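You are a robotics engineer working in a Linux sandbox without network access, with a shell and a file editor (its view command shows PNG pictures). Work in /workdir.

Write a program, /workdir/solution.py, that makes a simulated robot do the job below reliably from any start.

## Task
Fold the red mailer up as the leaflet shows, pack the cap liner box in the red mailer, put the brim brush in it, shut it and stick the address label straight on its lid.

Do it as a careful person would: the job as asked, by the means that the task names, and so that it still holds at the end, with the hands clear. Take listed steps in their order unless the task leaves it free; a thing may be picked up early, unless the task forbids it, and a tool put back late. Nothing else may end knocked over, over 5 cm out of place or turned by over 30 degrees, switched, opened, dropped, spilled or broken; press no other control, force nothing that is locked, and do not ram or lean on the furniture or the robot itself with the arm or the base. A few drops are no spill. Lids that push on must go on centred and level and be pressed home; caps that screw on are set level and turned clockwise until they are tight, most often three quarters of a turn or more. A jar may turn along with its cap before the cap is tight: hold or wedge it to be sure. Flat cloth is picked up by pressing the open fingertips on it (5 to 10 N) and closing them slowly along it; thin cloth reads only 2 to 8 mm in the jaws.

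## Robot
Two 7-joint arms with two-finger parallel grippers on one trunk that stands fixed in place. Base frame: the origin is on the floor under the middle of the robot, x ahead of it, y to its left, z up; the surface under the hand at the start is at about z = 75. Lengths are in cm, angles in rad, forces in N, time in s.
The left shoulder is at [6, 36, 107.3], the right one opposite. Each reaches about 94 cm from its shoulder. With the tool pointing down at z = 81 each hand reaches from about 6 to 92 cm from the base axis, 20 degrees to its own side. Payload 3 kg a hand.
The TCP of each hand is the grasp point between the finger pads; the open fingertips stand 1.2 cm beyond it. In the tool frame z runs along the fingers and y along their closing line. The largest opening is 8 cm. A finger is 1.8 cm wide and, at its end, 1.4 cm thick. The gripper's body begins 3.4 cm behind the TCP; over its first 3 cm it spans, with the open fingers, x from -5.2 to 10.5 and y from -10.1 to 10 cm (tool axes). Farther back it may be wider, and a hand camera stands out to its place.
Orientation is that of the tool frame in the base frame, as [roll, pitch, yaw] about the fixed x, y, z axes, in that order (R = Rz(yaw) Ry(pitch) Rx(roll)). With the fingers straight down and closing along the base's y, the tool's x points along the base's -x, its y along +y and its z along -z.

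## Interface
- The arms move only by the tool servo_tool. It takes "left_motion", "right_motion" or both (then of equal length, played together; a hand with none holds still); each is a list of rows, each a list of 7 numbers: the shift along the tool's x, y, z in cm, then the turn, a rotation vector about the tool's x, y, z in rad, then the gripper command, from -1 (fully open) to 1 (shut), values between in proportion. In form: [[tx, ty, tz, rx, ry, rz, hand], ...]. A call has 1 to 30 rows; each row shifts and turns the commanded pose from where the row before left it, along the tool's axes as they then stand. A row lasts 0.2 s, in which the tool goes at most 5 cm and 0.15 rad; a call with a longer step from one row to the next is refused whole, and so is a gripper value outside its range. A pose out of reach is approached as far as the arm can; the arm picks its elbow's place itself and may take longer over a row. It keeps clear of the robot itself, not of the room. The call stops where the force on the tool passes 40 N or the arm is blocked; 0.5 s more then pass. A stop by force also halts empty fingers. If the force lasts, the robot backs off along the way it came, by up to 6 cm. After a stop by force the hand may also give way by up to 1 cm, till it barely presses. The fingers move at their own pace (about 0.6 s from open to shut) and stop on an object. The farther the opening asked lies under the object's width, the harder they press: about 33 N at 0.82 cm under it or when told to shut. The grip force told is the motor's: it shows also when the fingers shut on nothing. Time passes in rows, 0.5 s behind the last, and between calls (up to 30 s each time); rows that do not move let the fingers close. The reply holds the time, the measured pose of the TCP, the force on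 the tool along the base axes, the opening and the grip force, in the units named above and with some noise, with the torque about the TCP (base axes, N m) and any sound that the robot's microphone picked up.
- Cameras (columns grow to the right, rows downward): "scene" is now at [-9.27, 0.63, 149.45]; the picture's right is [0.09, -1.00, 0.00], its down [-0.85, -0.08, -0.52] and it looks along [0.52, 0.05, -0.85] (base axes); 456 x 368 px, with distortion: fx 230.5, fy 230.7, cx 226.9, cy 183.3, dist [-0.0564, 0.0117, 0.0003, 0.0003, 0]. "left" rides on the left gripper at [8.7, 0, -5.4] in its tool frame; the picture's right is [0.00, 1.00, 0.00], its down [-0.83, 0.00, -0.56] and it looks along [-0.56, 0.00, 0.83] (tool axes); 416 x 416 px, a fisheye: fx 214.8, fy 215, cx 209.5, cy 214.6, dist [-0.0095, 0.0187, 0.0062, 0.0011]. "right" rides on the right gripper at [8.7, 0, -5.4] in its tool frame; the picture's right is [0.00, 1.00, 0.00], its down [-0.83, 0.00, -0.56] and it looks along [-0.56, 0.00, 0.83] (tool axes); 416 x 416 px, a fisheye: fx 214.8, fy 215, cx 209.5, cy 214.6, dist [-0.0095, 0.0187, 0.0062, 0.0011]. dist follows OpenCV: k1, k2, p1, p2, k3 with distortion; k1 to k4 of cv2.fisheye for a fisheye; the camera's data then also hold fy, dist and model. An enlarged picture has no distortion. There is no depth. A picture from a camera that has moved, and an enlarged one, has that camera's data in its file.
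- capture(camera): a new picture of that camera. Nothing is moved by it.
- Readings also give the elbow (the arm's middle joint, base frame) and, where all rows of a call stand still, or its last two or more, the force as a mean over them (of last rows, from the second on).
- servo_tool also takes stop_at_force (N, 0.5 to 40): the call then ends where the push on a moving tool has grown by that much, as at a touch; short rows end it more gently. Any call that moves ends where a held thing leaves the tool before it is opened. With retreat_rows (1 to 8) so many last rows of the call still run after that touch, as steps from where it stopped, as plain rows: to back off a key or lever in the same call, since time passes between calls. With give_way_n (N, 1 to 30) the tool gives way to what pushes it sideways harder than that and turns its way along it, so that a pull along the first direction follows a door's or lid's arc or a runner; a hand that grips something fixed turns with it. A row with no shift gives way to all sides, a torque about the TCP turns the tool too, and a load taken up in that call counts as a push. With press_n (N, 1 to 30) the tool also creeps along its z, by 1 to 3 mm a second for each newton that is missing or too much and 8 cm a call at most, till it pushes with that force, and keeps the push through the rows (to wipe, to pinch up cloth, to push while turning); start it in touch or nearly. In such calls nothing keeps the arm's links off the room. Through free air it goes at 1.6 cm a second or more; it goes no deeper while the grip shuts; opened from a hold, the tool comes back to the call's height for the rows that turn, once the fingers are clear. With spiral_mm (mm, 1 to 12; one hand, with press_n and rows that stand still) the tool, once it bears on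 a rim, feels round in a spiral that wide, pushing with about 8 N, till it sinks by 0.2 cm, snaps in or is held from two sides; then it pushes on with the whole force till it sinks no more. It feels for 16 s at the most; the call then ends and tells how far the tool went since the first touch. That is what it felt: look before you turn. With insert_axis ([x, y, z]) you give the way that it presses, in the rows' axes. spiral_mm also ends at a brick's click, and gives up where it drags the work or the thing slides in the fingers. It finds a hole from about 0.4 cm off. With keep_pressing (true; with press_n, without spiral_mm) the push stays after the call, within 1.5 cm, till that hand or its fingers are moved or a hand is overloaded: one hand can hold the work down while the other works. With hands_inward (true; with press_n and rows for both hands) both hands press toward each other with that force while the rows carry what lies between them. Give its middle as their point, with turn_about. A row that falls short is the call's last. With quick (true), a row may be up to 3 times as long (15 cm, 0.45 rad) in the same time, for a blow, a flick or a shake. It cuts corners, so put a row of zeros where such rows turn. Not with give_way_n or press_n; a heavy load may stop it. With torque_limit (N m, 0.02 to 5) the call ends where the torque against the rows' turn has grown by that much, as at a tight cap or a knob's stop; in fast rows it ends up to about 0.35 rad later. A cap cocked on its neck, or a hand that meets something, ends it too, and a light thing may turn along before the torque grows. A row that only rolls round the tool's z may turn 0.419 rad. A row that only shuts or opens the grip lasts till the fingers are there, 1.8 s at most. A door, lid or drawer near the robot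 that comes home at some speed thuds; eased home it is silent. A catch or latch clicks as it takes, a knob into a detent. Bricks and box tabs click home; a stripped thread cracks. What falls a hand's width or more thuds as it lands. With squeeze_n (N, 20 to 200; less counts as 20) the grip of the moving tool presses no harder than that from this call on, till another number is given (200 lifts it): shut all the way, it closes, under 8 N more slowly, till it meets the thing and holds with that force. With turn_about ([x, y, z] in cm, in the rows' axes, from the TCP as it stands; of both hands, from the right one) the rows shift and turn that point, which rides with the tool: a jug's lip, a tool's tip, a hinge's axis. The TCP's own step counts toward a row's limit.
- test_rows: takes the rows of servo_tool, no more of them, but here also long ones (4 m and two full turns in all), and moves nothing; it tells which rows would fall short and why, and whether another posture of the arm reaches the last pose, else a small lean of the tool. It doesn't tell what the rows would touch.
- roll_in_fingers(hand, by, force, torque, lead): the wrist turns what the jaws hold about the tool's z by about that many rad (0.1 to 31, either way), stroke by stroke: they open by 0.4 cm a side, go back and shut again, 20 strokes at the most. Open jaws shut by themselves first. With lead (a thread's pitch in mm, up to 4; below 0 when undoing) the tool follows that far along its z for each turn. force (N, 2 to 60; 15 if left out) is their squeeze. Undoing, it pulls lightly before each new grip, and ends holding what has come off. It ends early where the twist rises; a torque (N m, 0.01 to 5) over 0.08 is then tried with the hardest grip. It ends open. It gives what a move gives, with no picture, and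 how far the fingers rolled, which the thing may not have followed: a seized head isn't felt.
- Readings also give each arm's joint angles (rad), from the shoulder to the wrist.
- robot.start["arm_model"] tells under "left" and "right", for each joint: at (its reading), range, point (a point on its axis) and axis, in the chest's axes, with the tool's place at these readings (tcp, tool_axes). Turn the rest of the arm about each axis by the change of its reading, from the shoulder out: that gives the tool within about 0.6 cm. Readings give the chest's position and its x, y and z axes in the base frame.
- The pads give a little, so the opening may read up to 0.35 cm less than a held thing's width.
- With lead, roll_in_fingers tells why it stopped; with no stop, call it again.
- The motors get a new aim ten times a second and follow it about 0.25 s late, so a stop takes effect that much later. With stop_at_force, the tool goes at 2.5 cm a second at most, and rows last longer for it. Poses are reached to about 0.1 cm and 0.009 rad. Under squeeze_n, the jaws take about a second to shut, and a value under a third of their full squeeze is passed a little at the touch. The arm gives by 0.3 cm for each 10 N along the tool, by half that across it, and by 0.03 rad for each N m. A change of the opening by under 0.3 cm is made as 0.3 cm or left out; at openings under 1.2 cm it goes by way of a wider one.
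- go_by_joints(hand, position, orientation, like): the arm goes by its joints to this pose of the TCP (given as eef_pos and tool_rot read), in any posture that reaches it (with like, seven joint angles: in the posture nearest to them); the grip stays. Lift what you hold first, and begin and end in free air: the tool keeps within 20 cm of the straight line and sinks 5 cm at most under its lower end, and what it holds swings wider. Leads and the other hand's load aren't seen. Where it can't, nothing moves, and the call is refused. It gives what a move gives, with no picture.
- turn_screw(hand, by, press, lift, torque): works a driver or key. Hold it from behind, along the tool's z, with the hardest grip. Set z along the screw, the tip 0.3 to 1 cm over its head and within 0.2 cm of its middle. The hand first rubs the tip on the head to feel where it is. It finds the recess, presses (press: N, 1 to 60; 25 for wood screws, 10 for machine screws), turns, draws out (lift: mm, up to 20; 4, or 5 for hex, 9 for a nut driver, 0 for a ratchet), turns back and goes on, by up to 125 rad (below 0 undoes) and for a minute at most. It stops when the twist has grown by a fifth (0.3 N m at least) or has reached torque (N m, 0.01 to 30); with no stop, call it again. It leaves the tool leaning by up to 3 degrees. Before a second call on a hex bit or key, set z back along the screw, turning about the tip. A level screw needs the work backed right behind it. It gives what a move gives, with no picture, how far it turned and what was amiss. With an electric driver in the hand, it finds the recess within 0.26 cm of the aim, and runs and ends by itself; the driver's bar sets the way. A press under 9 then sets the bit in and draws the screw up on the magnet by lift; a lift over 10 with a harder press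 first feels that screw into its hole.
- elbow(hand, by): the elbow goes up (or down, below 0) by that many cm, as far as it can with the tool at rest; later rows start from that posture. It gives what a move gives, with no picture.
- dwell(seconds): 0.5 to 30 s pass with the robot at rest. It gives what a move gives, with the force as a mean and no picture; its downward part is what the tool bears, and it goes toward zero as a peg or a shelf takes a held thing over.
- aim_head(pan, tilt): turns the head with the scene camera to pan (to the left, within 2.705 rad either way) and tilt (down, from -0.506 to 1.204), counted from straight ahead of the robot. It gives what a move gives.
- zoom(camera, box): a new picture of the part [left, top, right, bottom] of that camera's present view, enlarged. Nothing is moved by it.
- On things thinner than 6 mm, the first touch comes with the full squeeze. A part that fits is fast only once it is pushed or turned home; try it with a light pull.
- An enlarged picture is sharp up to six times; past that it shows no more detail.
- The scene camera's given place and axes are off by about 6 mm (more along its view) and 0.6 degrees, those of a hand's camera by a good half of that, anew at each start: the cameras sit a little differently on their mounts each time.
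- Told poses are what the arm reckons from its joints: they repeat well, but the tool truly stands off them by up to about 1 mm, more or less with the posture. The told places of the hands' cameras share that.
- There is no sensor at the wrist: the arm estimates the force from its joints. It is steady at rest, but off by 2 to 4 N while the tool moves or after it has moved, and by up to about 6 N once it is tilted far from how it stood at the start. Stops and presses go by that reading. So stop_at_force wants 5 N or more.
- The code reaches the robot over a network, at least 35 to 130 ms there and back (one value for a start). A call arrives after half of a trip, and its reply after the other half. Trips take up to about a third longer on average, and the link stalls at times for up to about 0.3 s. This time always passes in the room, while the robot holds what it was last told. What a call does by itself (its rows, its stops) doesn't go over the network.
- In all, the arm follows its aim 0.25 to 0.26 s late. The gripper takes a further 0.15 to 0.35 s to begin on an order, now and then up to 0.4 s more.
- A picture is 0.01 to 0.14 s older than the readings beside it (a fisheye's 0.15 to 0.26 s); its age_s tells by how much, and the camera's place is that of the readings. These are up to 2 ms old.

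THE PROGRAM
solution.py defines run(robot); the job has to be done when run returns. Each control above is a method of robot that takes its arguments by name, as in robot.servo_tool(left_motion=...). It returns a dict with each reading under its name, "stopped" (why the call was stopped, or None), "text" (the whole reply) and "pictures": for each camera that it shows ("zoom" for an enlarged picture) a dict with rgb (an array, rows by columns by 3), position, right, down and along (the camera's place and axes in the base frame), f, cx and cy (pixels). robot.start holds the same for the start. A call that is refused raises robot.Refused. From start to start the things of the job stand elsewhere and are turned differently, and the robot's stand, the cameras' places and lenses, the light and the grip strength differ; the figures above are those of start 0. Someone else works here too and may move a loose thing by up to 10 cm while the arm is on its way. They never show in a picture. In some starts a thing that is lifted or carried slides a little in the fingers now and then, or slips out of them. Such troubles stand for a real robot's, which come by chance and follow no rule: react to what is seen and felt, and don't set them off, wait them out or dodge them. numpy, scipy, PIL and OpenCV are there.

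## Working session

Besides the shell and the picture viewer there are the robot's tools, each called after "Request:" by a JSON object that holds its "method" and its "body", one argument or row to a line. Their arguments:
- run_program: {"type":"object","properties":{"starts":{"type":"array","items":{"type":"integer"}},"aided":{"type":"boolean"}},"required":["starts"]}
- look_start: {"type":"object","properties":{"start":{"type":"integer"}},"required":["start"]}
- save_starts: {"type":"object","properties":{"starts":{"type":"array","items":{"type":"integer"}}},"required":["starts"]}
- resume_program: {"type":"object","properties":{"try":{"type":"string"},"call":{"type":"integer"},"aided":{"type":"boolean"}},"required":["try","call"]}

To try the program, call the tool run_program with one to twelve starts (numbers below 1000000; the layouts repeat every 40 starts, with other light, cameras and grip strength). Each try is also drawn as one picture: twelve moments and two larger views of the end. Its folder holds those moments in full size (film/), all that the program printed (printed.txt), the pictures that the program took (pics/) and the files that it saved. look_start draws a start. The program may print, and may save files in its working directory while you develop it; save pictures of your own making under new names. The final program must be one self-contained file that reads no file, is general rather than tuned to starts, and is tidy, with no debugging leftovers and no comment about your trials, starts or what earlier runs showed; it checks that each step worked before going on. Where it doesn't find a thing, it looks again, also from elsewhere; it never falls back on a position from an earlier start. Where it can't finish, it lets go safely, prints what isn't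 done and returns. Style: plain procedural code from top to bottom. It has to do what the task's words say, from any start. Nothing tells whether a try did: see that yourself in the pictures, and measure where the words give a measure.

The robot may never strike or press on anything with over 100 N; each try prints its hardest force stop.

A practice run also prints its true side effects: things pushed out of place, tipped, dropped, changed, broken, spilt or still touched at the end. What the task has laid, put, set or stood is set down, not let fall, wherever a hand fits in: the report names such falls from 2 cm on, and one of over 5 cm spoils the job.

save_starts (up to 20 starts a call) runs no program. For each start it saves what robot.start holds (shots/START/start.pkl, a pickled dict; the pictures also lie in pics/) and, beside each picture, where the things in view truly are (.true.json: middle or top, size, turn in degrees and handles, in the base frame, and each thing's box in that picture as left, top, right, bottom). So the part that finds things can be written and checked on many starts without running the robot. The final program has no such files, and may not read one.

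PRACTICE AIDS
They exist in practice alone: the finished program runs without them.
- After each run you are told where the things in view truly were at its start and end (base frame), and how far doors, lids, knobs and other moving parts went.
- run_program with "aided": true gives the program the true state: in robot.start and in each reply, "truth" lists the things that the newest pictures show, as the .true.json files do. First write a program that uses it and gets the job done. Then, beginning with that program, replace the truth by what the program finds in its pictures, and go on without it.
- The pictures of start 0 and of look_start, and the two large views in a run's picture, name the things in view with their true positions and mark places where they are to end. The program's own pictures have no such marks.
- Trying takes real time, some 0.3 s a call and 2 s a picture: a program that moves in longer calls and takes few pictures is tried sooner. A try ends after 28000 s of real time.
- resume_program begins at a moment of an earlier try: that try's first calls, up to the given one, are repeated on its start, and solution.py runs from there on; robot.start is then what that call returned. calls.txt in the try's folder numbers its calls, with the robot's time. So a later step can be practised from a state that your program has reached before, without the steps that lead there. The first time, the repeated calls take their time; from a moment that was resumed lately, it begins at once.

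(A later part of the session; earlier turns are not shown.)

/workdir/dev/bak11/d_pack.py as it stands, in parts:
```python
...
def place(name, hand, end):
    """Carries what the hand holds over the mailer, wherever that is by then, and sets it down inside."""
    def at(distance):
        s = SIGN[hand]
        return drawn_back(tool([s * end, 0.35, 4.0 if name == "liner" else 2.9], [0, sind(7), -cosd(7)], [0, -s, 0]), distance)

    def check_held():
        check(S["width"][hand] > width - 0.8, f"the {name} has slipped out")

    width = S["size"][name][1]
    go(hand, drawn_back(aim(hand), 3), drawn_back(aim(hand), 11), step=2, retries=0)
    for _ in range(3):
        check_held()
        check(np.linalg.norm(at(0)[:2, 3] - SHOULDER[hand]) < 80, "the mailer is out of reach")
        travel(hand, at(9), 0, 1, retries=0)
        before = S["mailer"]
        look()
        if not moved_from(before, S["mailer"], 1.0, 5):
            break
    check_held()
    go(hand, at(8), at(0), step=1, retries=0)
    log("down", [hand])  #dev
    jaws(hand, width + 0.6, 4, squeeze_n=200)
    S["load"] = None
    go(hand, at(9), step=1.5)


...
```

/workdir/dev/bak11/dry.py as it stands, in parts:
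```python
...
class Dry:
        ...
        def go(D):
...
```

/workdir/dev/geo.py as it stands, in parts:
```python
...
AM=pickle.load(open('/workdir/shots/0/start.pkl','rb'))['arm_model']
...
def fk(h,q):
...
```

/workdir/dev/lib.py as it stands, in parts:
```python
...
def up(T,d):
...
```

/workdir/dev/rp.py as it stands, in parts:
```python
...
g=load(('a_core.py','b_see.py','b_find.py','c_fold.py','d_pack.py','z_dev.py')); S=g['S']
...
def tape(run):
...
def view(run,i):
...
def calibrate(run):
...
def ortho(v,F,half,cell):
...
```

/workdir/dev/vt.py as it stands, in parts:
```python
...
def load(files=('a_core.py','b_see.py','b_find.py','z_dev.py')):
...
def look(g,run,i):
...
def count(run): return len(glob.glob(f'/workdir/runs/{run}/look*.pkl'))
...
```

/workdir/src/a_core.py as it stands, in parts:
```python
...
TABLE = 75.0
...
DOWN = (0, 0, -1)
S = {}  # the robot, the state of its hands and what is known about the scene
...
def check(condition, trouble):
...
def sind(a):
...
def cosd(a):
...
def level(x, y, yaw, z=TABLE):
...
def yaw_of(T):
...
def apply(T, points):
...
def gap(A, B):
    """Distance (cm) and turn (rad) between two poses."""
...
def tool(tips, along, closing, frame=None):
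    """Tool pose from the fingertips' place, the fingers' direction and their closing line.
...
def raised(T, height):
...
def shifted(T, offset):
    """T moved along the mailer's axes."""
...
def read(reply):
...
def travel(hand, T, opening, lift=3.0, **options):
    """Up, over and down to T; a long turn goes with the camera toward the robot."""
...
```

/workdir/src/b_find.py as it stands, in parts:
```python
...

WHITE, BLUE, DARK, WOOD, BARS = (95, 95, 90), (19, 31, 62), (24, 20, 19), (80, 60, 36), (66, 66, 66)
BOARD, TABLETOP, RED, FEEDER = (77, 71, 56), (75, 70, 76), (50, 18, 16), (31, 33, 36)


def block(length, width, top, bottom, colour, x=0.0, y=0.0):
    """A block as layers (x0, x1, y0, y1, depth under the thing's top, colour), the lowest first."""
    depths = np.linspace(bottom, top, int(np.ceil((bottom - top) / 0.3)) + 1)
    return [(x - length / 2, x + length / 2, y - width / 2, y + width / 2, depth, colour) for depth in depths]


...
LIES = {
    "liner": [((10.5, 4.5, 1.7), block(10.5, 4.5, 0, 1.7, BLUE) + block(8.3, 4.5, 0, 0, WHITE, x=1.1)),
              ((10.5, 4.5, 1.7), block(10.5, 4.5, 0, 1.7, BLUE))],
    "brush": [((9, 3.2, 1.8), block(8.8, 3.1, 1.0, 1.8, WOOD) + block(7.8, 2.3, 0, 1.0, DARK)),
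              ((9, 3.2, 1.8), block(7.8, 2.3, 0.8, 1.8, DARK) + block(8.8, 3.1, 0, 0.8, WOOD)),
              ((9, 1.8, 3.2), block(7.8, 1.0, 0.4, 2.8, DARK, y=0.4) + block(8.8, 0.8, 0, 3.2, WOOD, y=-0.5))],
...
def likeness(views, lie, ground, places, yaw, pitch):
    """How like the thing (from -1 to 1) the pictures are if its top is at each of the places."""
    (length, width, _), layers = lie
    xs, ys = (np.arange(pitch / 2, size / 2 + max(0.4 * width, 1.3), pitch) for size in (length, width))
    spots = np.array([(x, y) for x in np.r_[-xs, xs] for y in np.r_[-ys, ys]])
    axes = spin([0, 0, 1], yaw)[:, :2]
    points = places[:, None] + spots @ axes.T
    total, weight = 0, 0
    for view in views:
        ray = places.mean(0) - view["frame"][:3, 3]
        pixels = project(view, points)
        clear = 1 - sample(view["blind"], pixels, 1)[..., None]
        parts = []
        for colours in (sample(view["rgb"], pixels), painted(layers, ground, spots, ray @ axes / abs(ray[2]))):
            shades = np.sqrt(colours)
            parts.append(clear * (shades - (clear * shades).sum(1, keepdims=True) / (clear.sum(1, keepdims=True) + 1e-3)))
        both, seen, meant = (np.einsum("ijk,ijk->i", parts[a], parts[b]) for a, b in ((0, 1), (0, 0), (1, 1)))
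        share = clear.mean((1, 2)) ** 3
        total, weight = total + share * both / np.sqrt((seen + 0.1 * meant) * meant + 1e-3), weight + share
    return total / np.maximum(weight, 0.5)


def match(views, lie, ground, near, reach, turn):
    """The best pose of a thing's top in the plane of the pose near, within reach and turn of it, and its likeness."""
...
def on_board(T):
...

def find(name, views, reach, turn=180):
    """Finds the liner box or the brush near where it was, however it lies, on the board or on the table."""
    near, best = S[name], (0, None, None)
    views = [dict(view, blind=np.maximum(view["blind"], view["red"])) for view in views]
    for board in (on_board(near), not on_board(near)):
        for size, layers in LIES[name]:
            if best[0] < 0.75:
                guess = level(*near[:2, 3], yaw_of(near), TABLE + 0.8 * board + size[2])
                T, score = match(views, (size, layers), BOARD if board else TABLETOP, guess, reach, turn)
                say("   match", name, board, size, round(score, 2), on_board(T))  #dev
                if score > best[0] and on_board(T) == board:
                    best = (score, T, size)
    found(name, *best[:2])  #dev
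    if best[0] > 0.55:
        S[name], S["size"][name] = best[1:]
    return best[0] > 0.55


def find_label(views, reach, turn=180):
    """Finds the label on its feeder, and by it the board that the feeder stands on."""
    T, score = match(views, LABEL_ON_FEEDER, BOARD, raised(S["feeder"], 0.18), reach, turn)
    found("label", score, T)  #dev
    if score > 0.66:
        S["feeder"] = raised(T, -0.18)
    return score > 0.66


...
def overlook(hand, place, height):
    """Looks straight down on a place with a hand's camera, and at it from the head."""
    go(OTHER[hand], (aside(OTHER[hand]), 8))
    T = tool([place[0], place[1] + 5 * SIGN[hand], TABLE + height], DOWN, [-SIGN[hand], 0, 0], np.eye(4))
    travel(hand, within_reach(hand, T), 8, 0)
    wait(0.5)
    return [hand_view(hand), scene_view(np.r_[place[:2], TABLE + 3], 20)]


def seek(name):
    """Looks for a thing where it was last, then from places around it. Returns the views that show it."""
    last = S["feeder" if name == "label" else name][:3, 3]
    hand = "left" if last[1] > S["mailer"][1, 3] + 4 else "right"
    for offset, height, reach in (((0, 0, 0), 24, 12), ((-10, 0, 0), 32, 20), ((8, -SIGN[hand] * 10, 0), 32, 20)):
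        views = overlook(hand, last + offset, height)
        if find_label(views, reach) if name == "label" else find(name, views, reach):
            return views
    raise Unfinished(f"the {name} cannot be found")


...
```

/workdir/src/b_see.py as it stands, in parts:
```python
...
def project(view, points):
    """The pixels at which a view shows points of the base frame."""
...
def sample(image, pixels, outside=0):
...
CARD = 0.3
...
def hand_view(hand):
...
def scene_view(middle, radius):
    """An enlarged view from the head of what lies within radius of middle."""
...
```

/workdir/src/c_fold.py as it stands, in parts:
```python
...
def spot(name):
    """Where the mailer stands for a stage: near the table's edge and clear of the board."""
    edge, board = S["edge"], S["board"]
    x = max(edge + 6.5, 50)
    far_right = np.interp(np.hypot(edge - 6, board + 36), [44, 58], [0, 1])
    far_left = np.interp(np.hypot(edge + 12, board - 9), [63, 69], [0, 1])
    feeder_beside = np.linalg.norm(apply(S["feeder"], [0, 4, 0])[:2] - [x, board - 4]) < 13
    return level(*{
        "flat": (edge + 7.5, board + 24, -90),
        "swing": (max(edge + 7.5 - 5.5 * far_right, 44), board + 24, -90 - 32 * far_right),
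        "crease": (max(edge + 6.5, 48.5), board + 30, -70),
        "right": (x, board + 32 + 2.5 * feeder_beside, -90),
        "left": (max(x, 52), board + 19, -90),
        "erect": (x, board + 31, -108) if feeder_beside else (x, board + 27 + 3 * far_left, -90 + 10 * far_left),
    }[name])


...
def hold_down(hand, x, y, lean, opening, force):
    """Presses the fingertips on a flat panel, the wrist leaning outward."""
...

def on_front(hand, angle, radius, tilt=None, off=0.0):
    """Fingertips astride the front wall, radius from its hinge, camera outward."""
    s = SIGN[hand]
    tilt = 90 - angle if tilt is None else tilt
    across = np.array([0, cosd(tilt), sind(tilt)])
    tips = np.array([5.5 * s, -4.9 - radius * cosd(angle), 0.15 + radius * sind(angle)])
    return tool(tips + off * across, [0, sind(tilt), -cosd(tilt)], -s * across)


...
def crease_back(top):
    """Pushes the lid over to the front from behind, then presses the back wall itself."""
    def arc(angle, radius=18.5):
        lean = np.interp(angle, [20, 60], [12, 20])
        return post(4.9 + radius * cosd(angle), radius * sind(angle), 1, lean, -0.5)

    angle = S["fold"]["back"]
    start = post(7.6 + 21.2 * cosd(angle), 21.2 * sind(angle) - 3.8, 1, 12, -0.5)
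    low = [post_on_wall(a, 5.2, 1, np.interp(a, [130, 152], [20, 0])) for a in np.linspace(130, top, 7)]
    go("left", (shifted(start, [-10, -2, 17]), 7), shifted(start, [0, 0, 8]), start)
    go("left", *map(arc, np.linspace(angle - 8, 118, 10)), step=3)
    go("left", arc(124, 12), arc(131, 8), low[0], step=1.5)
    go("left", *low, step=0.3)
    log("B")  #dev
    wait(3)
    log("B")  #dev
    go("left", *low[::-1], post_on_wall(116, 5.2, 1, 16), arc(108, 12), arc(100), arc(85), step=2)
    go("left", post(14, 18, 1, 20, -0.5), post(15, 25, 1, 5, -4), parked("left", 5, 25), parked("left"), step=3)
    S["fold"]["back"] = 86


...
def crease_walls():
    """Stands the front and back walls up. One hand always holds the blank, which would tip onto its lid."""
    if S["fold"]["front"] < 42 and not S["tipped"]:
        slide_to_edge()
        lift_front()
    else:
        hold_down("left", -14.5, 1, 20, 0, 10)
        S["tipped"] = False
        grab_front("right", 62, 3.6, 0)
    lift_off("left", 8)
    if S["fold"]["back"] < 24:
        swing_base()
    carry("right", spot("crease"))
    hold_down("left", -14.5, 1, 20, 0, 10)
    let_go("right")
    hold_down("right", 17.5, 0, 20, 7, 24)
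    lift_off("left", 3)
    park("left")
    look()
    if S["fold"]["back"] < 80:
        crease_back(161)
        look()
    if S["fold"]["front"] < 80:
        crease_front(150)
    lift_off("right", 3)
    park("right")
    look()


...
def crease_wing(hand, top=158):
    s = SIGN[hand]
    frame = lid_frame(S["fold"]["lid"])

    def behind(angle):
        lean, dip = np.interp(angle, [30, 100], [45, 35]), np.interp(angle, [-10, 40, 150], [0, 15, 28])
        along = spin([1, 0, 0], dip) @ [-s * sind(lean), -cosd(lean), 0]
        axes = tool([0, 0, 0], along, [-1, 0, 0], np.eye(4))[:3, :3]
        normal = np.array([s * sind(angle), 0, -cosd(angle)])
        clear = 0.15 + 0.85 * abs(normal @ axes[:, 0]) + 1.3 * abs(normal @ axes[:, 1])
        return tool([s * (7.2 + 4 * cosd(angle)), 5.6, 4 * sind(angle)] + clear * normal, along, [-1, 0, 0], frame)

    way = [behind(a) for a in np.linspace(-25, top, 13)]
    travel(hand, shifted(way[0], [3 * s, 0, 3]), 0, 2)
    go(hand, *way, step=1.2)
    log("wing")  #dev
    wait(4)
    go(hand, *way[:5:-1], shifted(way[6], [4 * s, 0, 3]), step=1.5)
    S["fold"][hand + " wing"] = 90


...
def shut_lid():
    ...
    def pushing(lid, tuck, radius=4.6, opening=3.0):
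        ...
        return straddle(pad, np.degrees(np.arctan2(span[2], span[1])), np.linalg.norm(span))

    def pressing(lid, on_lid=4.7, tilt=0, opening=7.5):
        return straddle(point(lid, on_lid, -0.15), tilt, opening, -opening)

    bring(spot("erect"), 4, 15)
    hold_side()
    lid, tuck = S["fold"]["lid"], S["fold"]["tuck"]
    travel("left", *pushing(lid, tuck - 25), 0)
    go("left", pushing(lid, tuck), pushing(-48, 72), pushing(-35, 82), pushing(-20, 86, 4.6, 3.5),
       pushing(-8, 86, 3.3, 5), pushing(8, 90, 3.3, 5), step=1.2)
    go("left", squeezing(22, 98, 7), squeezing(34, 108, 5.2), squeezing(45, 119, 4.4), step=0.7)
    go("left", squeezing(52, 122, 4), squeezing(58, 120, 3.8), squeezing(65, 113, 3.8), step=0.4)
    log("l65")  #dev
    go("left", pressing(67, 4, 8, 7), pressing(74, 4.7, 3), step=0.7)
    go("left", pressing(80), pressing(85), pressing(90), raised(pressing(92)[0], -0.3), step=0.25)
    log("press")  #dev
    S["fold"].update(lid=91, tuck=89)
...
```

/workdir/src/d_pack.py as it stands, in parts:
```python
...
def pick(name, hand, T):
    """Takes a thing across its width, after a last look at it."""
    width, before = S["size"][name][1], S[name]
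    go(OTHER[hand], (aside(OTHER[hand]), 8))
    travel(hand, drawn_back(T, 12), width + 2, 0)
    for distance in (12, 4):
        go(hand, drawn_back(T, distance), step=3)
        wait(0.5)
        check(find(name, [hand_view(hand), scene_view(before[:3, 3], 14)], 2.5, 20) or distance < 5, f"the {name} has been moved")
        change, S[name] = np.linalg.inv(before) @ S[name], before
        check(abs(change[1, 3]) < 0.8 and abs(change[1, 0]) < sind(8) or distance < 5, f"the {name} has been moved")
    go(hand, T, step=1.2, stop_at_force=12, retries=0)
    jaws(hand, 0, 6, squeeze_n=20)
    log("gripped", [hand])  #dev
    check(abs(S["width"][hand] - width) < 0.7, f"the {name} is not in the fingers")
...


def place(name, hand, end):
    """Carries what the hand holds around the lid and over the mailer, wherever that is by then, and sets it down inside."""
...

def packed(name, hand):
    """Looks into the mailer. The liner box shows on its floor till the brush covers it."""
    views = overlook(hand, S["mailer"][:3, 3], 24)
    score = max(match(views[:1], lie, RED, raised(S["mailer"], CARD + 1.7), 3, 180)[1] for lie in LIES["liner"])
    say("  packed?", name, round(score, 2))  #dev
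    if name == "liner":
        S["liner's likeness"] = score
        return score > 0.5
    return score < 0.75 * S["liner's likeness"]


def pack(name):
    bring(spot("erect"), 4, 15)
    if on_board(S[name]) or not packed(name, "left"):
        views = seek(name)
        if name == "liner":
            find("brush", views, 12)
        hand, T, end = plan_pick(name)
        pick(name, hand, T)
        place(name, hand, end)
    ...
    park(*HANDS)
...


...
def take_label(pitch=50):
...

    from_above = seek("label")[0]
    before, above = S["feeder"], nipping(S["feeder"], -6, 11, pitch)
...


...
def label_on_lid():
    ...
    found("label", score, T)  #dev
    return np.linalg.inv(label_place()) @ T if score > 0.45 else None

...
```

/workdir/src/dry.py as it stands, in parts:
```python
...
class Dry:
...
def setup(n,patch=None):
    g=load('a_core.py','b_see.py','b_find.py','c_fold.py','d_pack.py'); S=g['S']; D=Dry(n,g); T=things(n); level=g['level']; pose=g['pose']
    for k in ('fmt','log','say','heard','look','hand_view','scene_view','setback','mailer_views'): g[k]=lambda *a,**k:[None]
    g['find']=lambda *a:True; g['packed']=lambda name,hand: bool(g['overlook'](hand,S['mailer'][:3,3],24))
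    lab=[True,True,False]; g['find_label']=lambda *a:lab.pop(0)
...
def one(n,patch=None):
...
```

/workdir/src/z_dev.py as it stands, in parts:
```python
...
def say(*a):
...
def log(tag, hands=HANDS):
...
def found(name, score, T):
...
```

```bash
cd /workdir/src; python - <<'E'
def sub(f,a,b):
    s=open(f).read(); assert s.count(a)>=1,(f,a); open(f,'w').write(s.replace(a,b))
sub('c_fold.py','(shifted(start, [-10, -2, 17]), 7), shifted(start, [0, 0, 8]), start)','(shifted(start, [-8, -8, 12]), 7), shifted(start, [0, -2, 6.5]), shifted(start, [0, -0.5, 4]), start)')
E
cat > /tmp/t.py <<'E'
import sys; sys.path.insert(0,'/workdir/src')
import dry, numpy as np, geo, os
orig=dry.Dry.servo_tool
def st(s,**k):
    f=sys._getframe(2); names=[]
    while f: names.append(f.f_code.co_name); f=f.f_back
    r=None
    for i in range(len(k.get('left_motion') or k.get('right_motion'))):
        r=orig(s,**{a:[v[i]] for a,v in k.items() if a.endswith('motion')})
        if any(n in names for n in sys.argv[2].split(',')):
            for h in s.H:
                if k.get(h+'_motion'):
                    W=(s.T[h]@[0,0,-20.7,1])[:3]; X,P,A=geo.fk(h,s.q[h])
                    if s.q[h][3]<0.9 or geo.gap(X,s.T[h])[0]>0.1: print(names[0],h,i,(np.linalg.inv(s.g['S']['mailer'])@s.T[h]@[0,0,1.2,1])[:3].round(1),s.q[h][3].round(2),round(geo.gap(X,s.T[h])[0],1))
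    return r
dry.Dry.servo_tool=st
dry.one(int(sys.argv[1]))
E
python /tmp/t.py 21 crease_back,shut_lid | head -50; python -c "
import sys; sys.path.insert(0,'/workdir/dev'); import geo; print(geo.AM['left']['range'])"
```

```text
go left 12 [-3.2 20.9 17.7] 0.89 0.0
go left 13 [-0.5 22.9 15.9] 0.89 3.8
go left 14 [-0.5 24.4 13.4] 0.89 6.2
go left 15 [-0.5 24.7 11.4] 0.89 7.8
go left 16 [-0.5 24.9  9.4] 0.89 9.6
go left 0 [-0.5 23.2  9.3] 0.89 9.1
go left 1 [-0.5 21.6  9.3] 0.89 8.8
go left 2 [-0.5 20.7 10.6] 0.51 0.0
go left 3 [-0.5 19.7 11.8] 0.69 0.0
go left 4 [-0.5 18.6 12.9] 0.81 0.0
go left 5 [-0.5 17.5 14. ] 0.89 0.0
go left 7 [ 0.5 18.1 21. ] 1.15 4.4
go left 8 [ 0.5 18.1 17.7] 1.15 5.5
go left 9 [ 0.5 18.1 14.3] 0.61 0.0
go left 0 [ 0.5 17.2 14.6] 0.81 0.0
[[-2.86234, 2.86234], [-1.72788, 1.72788], [-2.86234, 2.86234], [0.10472, 3.03687], [-2.86234, 2.86234], [-0.57596, 3.12414], [-3.64774, 2.07694]]
```

```bash
cd /workdir/src; python - <<'E'
def sub(f,a,b):
    s=open(f).read(); assert s.count(a)>=1,(f,a); open(f,'w').write(s.replace(a,b))
sub('c_fold.py','''"crease": (max(edge + 6.5, 48.5), board + 30, -70),''','''"crease": (max(edge + 6.5, 48.5), board + 30, np.interp(edge, [50.5, 54.5], [-70, -50])),''')
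sub('c_fold.py','''        hold_down("left", -14.5, 1, 20, 0, 10)
        S["tipped"] = False
''','''        keep_flat()
''')
sub('c_fold.py','''    hold_down("left", -14.5, 1, 20, 0, 10)
''','''    keep_flat()
''')
sub('c_fold.py','''def on_front(''','''def keep_flat():
    """Sets the left fingers just over the left side wall, so that the base cannot tip up."""
    T = tool([-14.5, 1, 0.8], [sind(20), 0, -cosd(20)], [0, 1, 0])
    travel("left", raised(T, 6), 0, 0)
    go("left", T, step=1.5)
    S["tipped"] = False


def on_front(''')
sub('c_fold.py','''    travel("left", *pushing(lid, tuck - 25), 0)
''','''    behind, opening = pushing(lid, tuck - 25)
    go("left", (shifted(behind, [-13, -2, 3]), opening), behind)
''')
sub('c_fold.py','''    go(hand, *way[:5:-1], shifted(way[6], [4 * s, 0, 3]), step=1.5)
''','''    go(hand, *way[:5:-1], shifted(way[6], [4 * s, 0, 3]), step=1.5)
    go(hand, tool([21 * s, -3, 21], DOWN, [-1, 0, 0]))
''')
E
python dry.py 21 6 36 7 33 19 2>&1 | grep -v "near\|place .:\(lid\|box\)" | cut -c1-170; python /tmp/t.py 21 crease_walls,shut_lid | head -20
```

```text
crease_walls farR 1 21:0.4
crease_walls MISSR 1 21:-0.2q
crease_back L:cap 1 21:0.30
shut_lid farL 1 21:0.6
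crease_wing MISSR 2 36:-4.4q56 6:-2.5
crease_wing L:cap 2 6:-1.21 36:-0.8
slide_to_edge R:feeder 2 36:0.22 7:0.3
go right 5 [17.5  0.  10.7] 0.72 0.0
go right 6 [17.5  0.   7.6] 0.7 0.0
go right 7 [17.5  0.   4.6] 0.64 0.0
go right 8 [17.5  0.   1.6] 0.44 0.1
go right 0 [17.5  0.   0.6] 0.44 1.0
go right 0 [17.5  0.   1. ] 0.44 0.6
go right 1 [17.5  0.   1.5] 0.5 0.1
go right 2 [17.5  0.   2.4] 0.53 0.0
go right 3 [17.5  0.   3.6] 0.61 0.0
park right 0 [17.5  0.   7.6] 0.7 0.0
go left 8 [-2.7 17.6 15.1] 0.89 0.0
go left 9 [ 0.5 18.1 14.3] 0.61 0.0
go left 0 [ 0.5 17.2 14.6] 0.81 0.0
```

```bash
cd /workdir/src; python - <<'E'
def sub(f,a,b):
    s=open(f).read(); assert s.count(a)>=1,(f,a); open(f,'w').write(s.replace(a,b))
sub('c_fold.py','''"crease": (max(edge + 6.5, 48.5), board + 30, np.interp(edge, [50.5, 54.5], [-70, -50])),''','''"crease": (max(edge + 6.5, 48.5) - 1.5 * far_edge, board + 30 - 3 * far_edge, -70 + 17 * far_edge),''')
sub('c_fold.py','''    far_right =''','''    far_edge = np.interp(edge, [50.5, 54.5], [0, 1])
    far_right =''')
sub('c_fold.py','''    go(hand, tool([21 * s, -3, 21], DOWN, [-1, 0, 0]))
''','')
E
python /tmp/t.py 21 crease_walls | head -20; cd ../dev; python - <<'E'
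from rp import *
run='084_start46'; T=tape(run)
for i,(n,k,r) in enumerate(T):
    if 250<i<266 and n=='servo_tool' and 'right_motion' in k: print(i,np.round(r['right_joint angles'],2),np.round(r['right_eef_pos'],0),np.round(r['right_elbow'],0),[x for x in r if x.startswith('right hand')])
E
```

```text
251 [0.95 0.86 0.   1.53 0.   0.74 1.26] [47. 21. 78.] [ 23. -12. 122.] []
252 [ 0.96  0.87  0.    1.53 -0.    0.74  1.26] [47. 21. 78.] [ 23. -12. 122.] []
253 [ 0.96  0.73  0.    1.57 -0.    0.84  1.26] [47. 21. 85.] [ 22. -14. 125.] []
254 [ 0.64  0.32  0.27  1.91 -0.11  0.92 -0.3 ] [45. 12. 97.] [ 19. -24. 135.] []
259 [ 0.35  0.56  0.53  1.94  1.4   0.14 -0.31] [54. 13. 91.] [ 26. -24. 130.] []
260 [ 1.    0.91  0.11  1.26  2.24 -0.39 -1.19] [51. 23. 88.] [ 21. -10. 120.] []
262 [ 0.88  0.5   0.11  1.85  2.36 -0.08 -1.23] [48. 14. 91.] [ 20. -18. 131.] []
263 [ 0.41  0.64  0.58  1.51  2.86 -0.57 -2.43] [47. 13. 96.] [ 27. -22. 129.] ['right hand out of reach, approached as far as the arm can']
264 [ 0.41  0.64  0.58  1.52  2.86 -0.57 -2.43] [47. 13. 96.] [ 27. -22. 129.] []
265 [ 0.38  0.6   0.61  1.55  2.87 -0.57 -2.43] [47. 12. 97.] [ 26. -23. 129.] ['right hand out of reach, approached as far as the arm can']
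```

```bash
cd /workdir/src; python - <<'E'
def sub(f,a,b):
    s=open(f).read(); assert s.count(a)>=1,(f,a); open(f,'w').write(s.replace(a,b))
sub('c_fold.py','''    travel(hand, shifted(way[0], [3 * s, 0, 3]), 0, 2)
''','''    outside = shifted(way[0], [3 * s, 0, 3])
    travel(hand, outside, 0, 2)
''')
sub('c_fold.py','''    go(hand, *way[:5:-1], shifted(way[6], [4 * s, 0, 3]), step=1.5)
''','''    go(hand, *way[:5:-1], shifted(way[6], [4 * s, 0, 1]), outside, step=1.5)
''')
E
python dry.py 21 6 36 7 33 19 2>&1 | grep -v "near\|place .:\(lid\|box\)" | cut -c1-170
```

```text
shut_lid farL 1 21:0.6
crease_wing L:cap 2 6:-1.21 36:-0.8
slide_to_edge R:feeder 2 36:0.22 7:0.3
```

```bash
cd /workdir/dev; grep -h "packed?" ../runs/084*/log.txt | tr '\n' ' '; cat > v17.py <<'E'
"""collects overlook views with the truth"""
from rp import *
import re
D=[]
for run in ('083_start45','083_start46','083_start79','084_start46','084_start79','084_start53'):
    calibrate(run); calls=[]
    for l in open(glob.glob(f'/workdir/runs/{run}*/log.txt')[0]):
        m=re.match(r'  found #(\d+) (liner|brush)',l)
        if m and int(m[1]) not in calls: calls.append(int(m[1]))
    for i in calls:
        if i>=len(tape(run)): continue
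        V=[view(run,i-1),view(run,i)]
        h=V[0]['camera']; D.append(dict(run=run,i=i,V=V,tcp=S['at'][h],mailer=g['true_mailer'](),**{k:g['true_thing'](k) for k in ('liner','brush','label')},tilt={k:g['TRUTH'][g['NAMES'][k]].get('tilt') for k in ('liner','brush')}))
import vt
for i in (28,29):
    S['correction']={c:np.eye(4) for c in('left','right','scene')}
    L,V=vt.look(g,'077_start13',i); D.append(dict(run='077',i=i,V=V,tcp=g['true_thing']('brush'),mailer=g['true_mailer'](),**{k:g['true_thing'](k) for k in ('liner','brush','label')},tilt={k:g['TRUTH'][g['NAMES'][k]].get('tilt') for k in ('liner','brush')}))
pickle.dump(D,open('finds.pkl','wb')); print(len(D))
E
python v17.py; cat > v18.py <<'E'
from rp import *
from multiprocessing import Pool
D=pickle.load(open('finds.pkl','rb')); D=D[::2]+D[-1:]
def one(d):
    S['mailer']=d['mailer']; S['feeder']=d['label']; out=[]
    V=[dict(v,blind=np.maximum(v['blind'],v['red'])) for v in d['V']]
    for name in ('liner','brush'):
        T=d[name]; inbox=np.linalg.norm(T[:2,3]-d['mailer'][:2,3])<6
        if np.linalg.norm(T[:2,3]-d['tcp'][:2,3])<16 and not inbox:
            k=int((d['tilt'][name] or 0)>90); b=g['on_board'](T); lie=g['LIES'][name][k]
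            out.append((name,k,'true',g['match'](V,lie,g['BOARD'] if b else g['TABLETOP'],g['level'](*T[:2,3],g['yaw_of'](T),75+.8*b+lie[0][2]),1.5,10)[1],d['run'],d['i']))
        if np.linalg.norm(T[:2,3]-d['tcp'][:2,3])>19 or inbox:
            for k,lie in enumerate(g['LIES'][name]):
                P,s=g['match'](V,lie,g['TABLETOP'],g['level'](*d['tcp'][:2,3],0,75+lie[0][2]),14,180)
                if np.linalg.norm(P[:2,3]-T[:2,3])>3: out.append((name,k,'false',s,d['run'],d['i'],g['apply'](np.linalg.inv(d['mailer']),P[:3,3])[:2].round()))
        if name=='liner' and np.linalg.norm(d['mailer'][:2,3]-d['tcp'][:2,3])<12:
            bi=np.linalg.norm(d['brush'][:2,3]-d['mailer'][:2,3])<6
            for k,lie in enumerate(g['LIES'][name]): out.append(('box',k,'brush' if bi else 'liner' if inbox else 'empty',g['match'](d['V'][:1],lie,g['RED'],g['raised'](d['mailer'],2),3,180)[1],d['run'],d['i']))
    return out
import collections
R=collections.defaultdict(list)
for o in Pool(2).map(one,D):
    for x in o: R[x[:3]].append(x[3:])
for k in sorted(R):
    v=sorted(R[k],key=lambda x:x[0],reverse=k[2] not in('true','liner')); print(k,len(v),' '.join(f'{x[0]:.2f}' for x in v[:9]),v[0][1:])
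E
time python v18.py
```

```text
  packed? liner 0.46   packed? liner 0.47   packed? liner 0.47   packed? liner 0.84   packed? brush 0.61 58
('box', 0, 'brush') 2 0.63 0.48 ('083_start45', 393)
('box', 0, 'empty') 2 0.49 0.28 ('083_start46', 435)
('box', 0, 'liner') 2 0.82 0.89 ('083_start79', 400)
('box', 1, 'brush') 2 0.42 0.39 ('083_start45', 429)
('box', 1, 'empty') 2 0.12 0.02 ('083_start46', 435)
('box', 1, 'liner') 2 0.37 0.40 ('083_start79', 400)
('brush', 0, 'false') 14 0.62 0.52 0.50 0.46 0.46 0.45 0.44 0.43 0.43 ('083_start46', 471, array([-36.,  31.]))
('brush', 0, 'true') 14 0.79 0.82 0.82 0.83 0.83 0.83 0.83 0.83 0.84 ('083_start79', 332)
('brush', 1, 'false') 14 0.36 0.36 0.34 0.33 0.32 0.31 0.31 0.30 0.29 ('083_start46', 399, array([9., 0.]))
('brush', 1, 'true') 2 0.51 0.55 ('077', 29)
('brush', 2, 'false') 14 0.60 0.55 0.54 0.53 0.53 0.47 0.47 0.46 0.43 ('083_start46', 399, array([-7., -5.]))
('liner', 0, 'false') 19 0.63 0.56 0.56 0.53 0.52 0.51 0.50 0.49 0.48 ('083_start45', 337, array([-10.,   2.]))
('liner', 0, 'true') 8 0.63 0.67 0.68 0.70 0.75 0.76 0.77 0.83 ('083_start46', 340)
('liner', 1, 'false') 19 0.60 0.60 0.58 0.45 0.45 0.45 0.44 0.44 0.42 ('083_start79', 359, array([30., -7.]))
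('liner', 1, 'true') 3 0.72 0.72 0.76 ('084_start53', 447)
real	1m47.233s
user	3m18.033s
sys	0m1.415s
```

```bash
cd /workdir/dev; cat > v19.py <<'E'
from rp import *
D=pickle.load(open('finds.pkl','rb')); tiles=[]
want=[('083_start46',340,'liner'),('083_start46',335,'liner'),('083_start79',332,'liner'),('083_start45',320,'liner'),('084_start53',381,'liner'),('083_start79',359,'brush'),('083_start45',352,'brush'),('077',28,'brush'),('077',29,'brush')]
top=[];bot=[]
for run,i,name in want:
    d=[d for d in D if d['run']==run and d['i']==i][0]; T=d[name].copy()
    if i==381: T[2,3]=77
    vs=[d['V'][0] if run!='077' else d['V'][0],d['V'][-1]]
    for v,row in zip(vs,(top,bot)): row.append(ortho(v,T,8,0.1))
    v=vs[0]; col=lambda pts:np.median(g['sample'](v['rgb'],g['project'](v,g['apply'](T,np.array([(x,y,0) for x in pts[0] for y in pts[1]],float)))),0).round()
    print(run,i,name,'ground',col(([-3,0,3],[-3.6,3.6])),'mid',col(([-1,0,1,2,3],[-.7,0,.7])),'end-',col(([-4.2],[-.5,0,.5])),'end+',col(([4.2],[-.5,0,.5])))
cv2.imwrite('/tmp/a.png',np.vstack([np.hstack(top),np.hstack(bot)])[...,::-1])
E
python v19.py
```

```text
083_start46 340 liner ground [95. 88. 81.] mid [103. 103. 105.] end- [38. 46. 70.] end+ [116. 115. 118.]
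083_start46 335 liner ground [66. 58. 47.] mid [87. 85. 83.] end- [17. 26. 55.] end+ [90. 88. 86.]
083_start79 332 liner ground [40. 38. 31.] mid [66. 68. 68.] end- [10. 20. 47.] end+ [67. 70. 70.]
083_start45 320 liner ground [69. 62. 52.] mid [70. 73. 83.] end- [16. 28. 62.] end+ [75. 74. 80.]
084_start53 381 liner ground [51. 51. 55.] mid [12. 21. 47.] end- [13. 23. 50.] end+ [12. 22. 48.]
083_start79 359 brush ground [48. 44. 38.] mid [15. 11.  8.] end- [29. 22. 14.] end+ [47. 39. 28.]
083_start45 352 brush ground [70. 66. 68.] mid [21. 18. 16.] end- [51. 40. 28.] end+ [58. 53. 43.]
077 28 brush ground [68. 68. 73.] mid [46. 45. 48.] end- [43. 43. 44.] end+ [25. 25. 25.]
077 29 brush ground [41. 26. 26.] mid [64. 49. 33.] end- [79. 25. 24.] end+ [61. 53. 47.]
```

View /tmp/a.png

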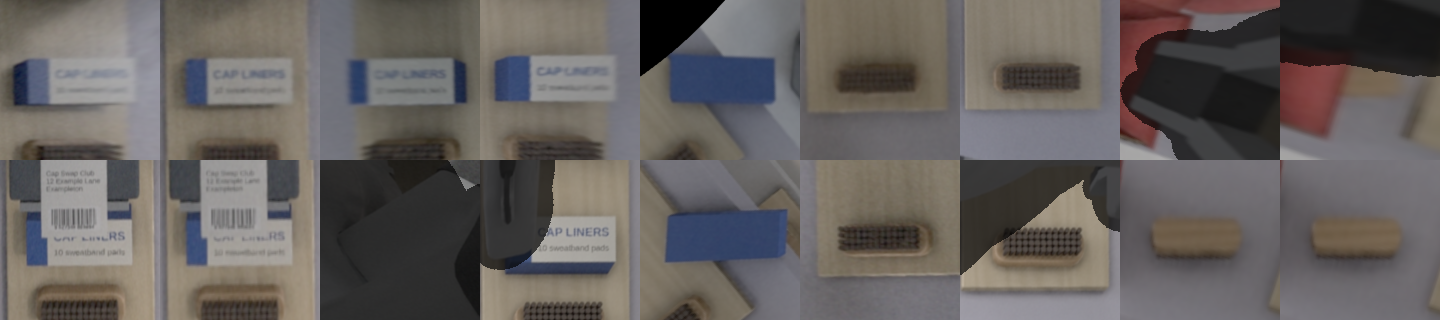

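```bash
cd /workdir/src; python - <<'E'
def sub(f,a,b):
    s=open(f).read(); assert s.count(a)>=1,(f,a); open(f,'w').write(s.replace(a,b))
sub('b_find.py','''            shades = np.sqrt(colours)
            parts.append(clear * (shades - (clear * shades).sum(1, keepdims=True) / (clear.sum(1, keepdims=True) + 1e-3)))
''','''            shades = np.sqrt(colours)
            mean = ((clear * shades).sum(1, keepdims=True) + 1e-3) / (clear.sum(1, keepdims=True) + 1e-3)
            parts.append(clear * (shades / mean - 1) @ HUES)
''')
sub('b_find.py','both / np.sqrt((seen + 0.1 * meant) * meant + 1e-3)','2 * both / (seen + meant + 1e-6)')
sub('b_find.py','''

def block(''','''HUES = np.float32([[0.58, 0.58, 0.58], [1.8, 0, -1.8], [-0.8, 1.6, -0.8]]).T  # brightness, and colour with more weight


def block(''')
sub('b_find.py','(19, 31, 62), (24, 20, 19), (80, 60, 36)','(20, 32, 70), (26, 21, 19), (74, 54, 32)')
sub('b_find.py','(77, 71, 56), (75, 70, 76)','(74, 67, 54), (68, 66, 72)')
E
cd ../dev; sed -i "s/for v in d\['V'\]\]; *$/XX/; s/for v in d\['V'\]\]/for v in (d['V'][-1:] if d['run']=='077' else d['V'][:1])]/" v18.py; time python v18.py
```

```text
('box', 0, 'brush') 2 0.78 0.72 ('083_start45', 393)
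('box', 0, 'empty') 2 0.41 0.27 ('083_start46', 435)
('box', 0, 'liner') 2 0.79 0.83 ('083_start79', 400)
('box', 1, 'brush') 2 0.65 0.62 ('083_start45', 429)
('box', 1, 'empty') 2 0.21 0.11 ('083_start46', 435)
('box', 1, 'liner') 2 0.57 0.59 ('083_start45', 337)
('brush', 0, 'false') 13 0.60 0.58 0.56 0.53 0.49 0.41 0.41 0.40 0.40 ('083_start46', 471, array([-30.,   3.]))
('brush', 0, 'true') 14 0.75 0.82 0.83 0.83 0.84 0.84 0.84 0.85 0.85 ('083_start79', 332)
('brush', 1, 'false') 12 0.39 0.37 0.37 0.36 0.25 0.22 0.20 0.17 0.15 ('083_start45', 465, array([-39.,  10.]))
('brush', 1, 'true') 2 0.82 0.84 ('077', 29)
('brush', 2, 'false') 14 0.52 0.50 0.46 0.45 0.43 0.42 0.39 0.32 0.30 ('083_start45', 465, array([-33.,  11.]))
('liner', 0, 'false') 19 0.46 0.43 0.40 0.38 0.36 0.36 0.35 0.34 0.33 ('083_start46', 471, array([-44.,  14.]))
('liner', 0, 'true') 8 0.62 0.67 0.79 0.80 0.82 0.83 0.86 0.86 ('083_start46', 340)
('liner', 1, 'false') 19 0.43 0.30 0.29 0.28 0.26 0.26 0.24 0.23 0.22 ('083_start46', 408, array([-12., -19.]))
('liner', 1, 'true') 3 0.84 0.84 0.89 ('084_start53', 414)
real	1m6.597s
user	2m7.041s
sys	0m1.171s
```

```bash
cd /workdir/src; python - <<'E'
def sub(f,a,b):
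    s=open(f).read(); assert s.count(a)>=1,(f,a); open(f,'w').write(s.replace(a,b))
s=open('d_pack.py').read(); i=s.index('def packed('); j=s.index('def pack(name')
open('d_pack.py','w').write(s[:i]+'''def packed(name, hand):
    """Looks into the mailer for the liner box, or for the brush, which shows dark on it in blue light."""
    view = overlook(hand, S["mailer"][:3, 3], 24)
    T, score = max((match([view], lie, RED, raised(S["mailer"], CARD + 1.7), 3, 180) for lie in LIES["liner"]), key=lambda fit: fit[1])
    blue = sample(view["rgb"], project(view, apply(T, [(x, y, 0) for x in np.linspace(-4.8, 4.8, 25) for y in np.linspace(-1.9, 1.9, 11)])))[:, 2]
    say("  packed?", name, round(score, 2), np.mean(blue < 0.55 * np.percentile(blue, 92)).round(2))  #dev
    return score > 0.55 if name == "liner" else np.mean(blue < 0.55 * np.percentile(blue, 92)) > 0.25


'''+s[j:])
s=open('b_find.py').read(); i=s.index('def find(name'); j=s.index('def find_label')
open('b_find.py','w').write(s[:i]+'''def find(name, view, reach, turn=180):
    """Finds the liner box or the brush near where it was, however it lies, on the board or on the table."""
    near, best = S[name], (0, None, None)
    view = dict(view, blind=np.maximum(view["blind"], view["red"]))
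    for board in (on_board(near), not on_board(near)):
        for size, layers in LIES[name]:
            if best[0] < 0.78:
                guess = level(*near[:2, 3], yaw_of(near), TABLE + 0.8 * board + size[2])
                T, score = match([view], (size, layers), BOARD if board else TABLETOP, guess, reach, turn)
                say("   match", name, board, size, round(score, 2), on_board(T))  #dev
                if score > best[0] and on_board(T) == board:
                    best = (score, T, size)
    found(name, *best[:2])  #dev
    if best[0] > 0.63:
        S[name], S["size"][name] = best[1:]
    return best[0] > 0.63


def still_there(name, view):
    """Whether a view shows the thing where it was, as far as that matters for a grip across its width."""
    fits = [match([view], lie, BOARD if on_board(S[name]) else TABLETOP, S[name], 2.5, 20) for lie in LIES[name] if lie[0] == S["size"][name]]
    T, score = max(fits, key=lambda fit: fit[1])
    found(name, score, T)  #dev
    change = np.linalg.inv(S[name]) @ T
    return score > 0.45 and abs(change[0, 3]) < 2.2 and abs(change[1, 3]) < 0.8 and abs(yaw_of(change)) < 8


'''+s[j:])
sub('b_find.py','''    """Looks straight down on a place with a hand's camera, and at it from the head."""''','''    """Looks straight down on a place with a hand's camera."""''')
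sub('b_find.py','''    return [hand_view(hand), scene_view(np.r_[place[:2], TABLE + 3], 20)]''','''    return hand_view(hand)''')
sub('b_find.py','''        views = overlook(hand, last + offset, height)
        if find_label(views, reach) if name == "label" else find(name, views, reach):
            return views
''','''        view = overlook(hand, last + offset, height)
        if find_label([view, scene_view(last, 20)], reach) if name == "label" else find(name, view, reach):
            return view
''')
sub('b_find.py','Returns the views that show it','Returns the view that shows it')
sub('d_pack.py','''        views = seek(name)
        if name == "liner":
            find("brush", views, 12)''','''        view = seek(name)
        if name == "liner":
            find("brush", view, 12)''')
sub('d_pack.py','seek("label")[0]','seek("label")')
s=open('d_pack.py').read(); i=s.index('        check(find(name, [hand_view'); j=s.index('    go(hand, T, step=1.2')
open('d_pack.py','w').write(s[:i]+'''        check(still_there(name, hand_view(hand)) or distance < 5, f"the {name} has been moved")
'''+s[j:])
sub('d_pack.py','''    width, before = S["size"][name][1], S[name]''','''    width = S["size"][name][1]''')
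sub('dry.py',"g['find']=lambda *a:True;","g['find']=g['still_there']=lambda *a:True;")
E
cd ../dev; cat > v20.py <<'E'
from rp import *
import re
g['say']=lambda *a:print(' ',*a)
for run,idx in (('083_start45',(336,368,392,396)),('083_start79',(348,399,403)),('084_start79',None),('084_start53',None)):
    calibrate(run); T=tape(run)
    for i in idx or [i for i in range(300,len(T)-1) if T[i][0]=='capture' and T[i-1][0]=='dwell' and T[i+1][0]=='zoom']:
        v=view(run,i); S['mailer']=g['true_mailer']()
        if np.linalg.norm(v['frame'][:2,3]-S['mailer'][:2,3])>12: continue
        g['overlook']=lambda *a:v; print(run,i,end=''); g['packed']('brush','left')
g['say']=lambda *a:None
g['found']=lambda n,s,T:print('label',round(s,2),(np.linalg.inv(g['true_thing']('label'))@T)[:3,3].round(2),round(g['yaw_of'](np.linalg.inv(g['true_thing']('label'))@T),1))
for run in ('083_start45','083_start46','083_start61','083_start79','084_start53','084_start79'):
    calibrate(run); print(run)
    for l in open(glob.glob(f'/workdir/runs/{run}*/log.txt')[0]):
        m=re.match(r'  found #(\d+) label q(\S+)',l)
        if not m: continue
        i=int(m[1]); T=tape(run); print(' ',i,m[2],end=' ')
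        if T[i-2][0]=='capture':
            V=[view(run,k) for k in (i-2,i-1,i)]; S['mailer']=g['true_mailer']()
            P,s=g['match'](V,g['LABEL'],g['RED'],g['raised'](g['label_place'](),0.2),4,20); print('lid',end=' '); g['found'](0,s,P)
        else:
            V=[view(run,k) for k in (i-1,i) if T[k][0] in('capture','zoom')]
            if i<30: L=g['true_thing']('label')
            S['feeder']=g['pose']([3,-4,0])@L; g['find_label'](V,12)
E
python v20.py
```

```text
083_start45 336    packed? brush 0.83 0.18
083_start45 368    packed? brush 0.77 0.65
083_start45 392    packed? brush 0.78 0.54
083_start45 396    packed? brush 0.76 0.64
083_start79 348    packed? brush 0.81 0.1
083_start79 399    packed? brush 0.79 0.14
083_start79 403    packed? brush 0.79 0.17
084_start79 344    packed? brush 0.86 0.18
084_start79 377    packed? brush 0.73 0.61
084_start53 375    packed? brush 0.4 0.17
084_start53 408    packed? brush 0.41 0.21
084_start53 441    packed? brush 0.42 0.22
083_start45
  20 0.86 label 0.83 [0.04 0.17 0.18] 0.5
083_start46
  20 0.85 label 0.79 [-0.09  0.02  0.18] 0.5
083_start61
  20 0.87 label 0.84 [ 0.12 -0.02  0.18] 0.0
083_start79
  20 0.82 label 0.78 [-0.58  0.32  0.18] 1.0
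  435 -0.01 lid label -0.02 [ -9.38 -50.83  -1.7 ] 109.5
  440 0.87 label 0.85 [-0.54  0.12  0.18] 1.0
  444 0.84 label 0.74 [-0.22  0.08  0.18] 1.0
  452 0.28 label 0.53 [ -8.66  10.   -11.67] -159.0
  482 0.50 lid label 0.49 [-0.05  0.09  0.4 ] 0.5
084_start53
  20 0.85 label 0.83 [0.42 0.22 0.18] -0.5
084_start79
  20 0.82 label 0.79 [-0.54  0.32  0.18] 1.0
  409 -0.01 lid label -0.02 [ -9.28 -46.33  -1.7 ] 82.0
  414 0.86 label 0.83 [-0.46  0.12  0.18] 1.0
  418 0.83 label 0.73 [-0.14  0.08  0.18] 1.0
  426 0.28 label 0.53 [ -8.74  10.02 -11.77] -162.5
  452 0.48 lid label 0.47 [-0.07  0.1   0.4 ] -0.5
```

```bash
cd /workdir/src; python - <<'E'
def sub(f,a,b):
    s=open(f).read(); assert s.count(a)>=1,(f,a); open(f,'w').write(s.replace(a,b))
sub('d_pack.py','np.percentile(blue, 92)) > 0.25','np.percentile(blue, 92)) > 0.36')
sub('d_pack.py','if score > 0.45 else None','if score > 0.25 else None')
sub('d_pack.py','return score > 0.55 if name','return score > 0.6 if name')
sub('b_find.py','score > 0.66','score > 0.63')
E
./mk; python ../dev/names.py ../solution.py; cat > /workdir/sm <<'E'
#!/bin/bash
# sm RUN : short summary of a batch
for d in /workdir/runs/$1*; do echo "== $(basename $d) $(tail -1 $d/calls.txt | cut -c1-12) looks<.8: $(grep -oE 'look #[0-9]+ q0\.[0-7][0-9]' $d/log.txt | cut -c6- | head -6| tr '\n' ' ')"
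grep -E "SETBACK|thud|crack|!!|STOP" $d/log.txt | grep -v "left the tool" | cut -c1-150 | head -${2:-6}
echo "  $(grep -E 'found|packed' $d/log.txt | sed -E 's/ *found #[0-9]+ (..)[a-z]* q0/\1/; s/ \[.*//; s/ *packed\? (..)[a-z]* /P\1/' | head -24| tr '\n' ' ') press:$(grep -c '^\[press' $d/log.txt)"; grep END $d/log.txt | cut -c5-46 | tr '\n' ' '; echo; done; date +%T
E
chmod +x /workdir/sm
```

```text
undefined set() unused {'__init__', 'pass_on', '__getattr__'}
twice {'run'}
```

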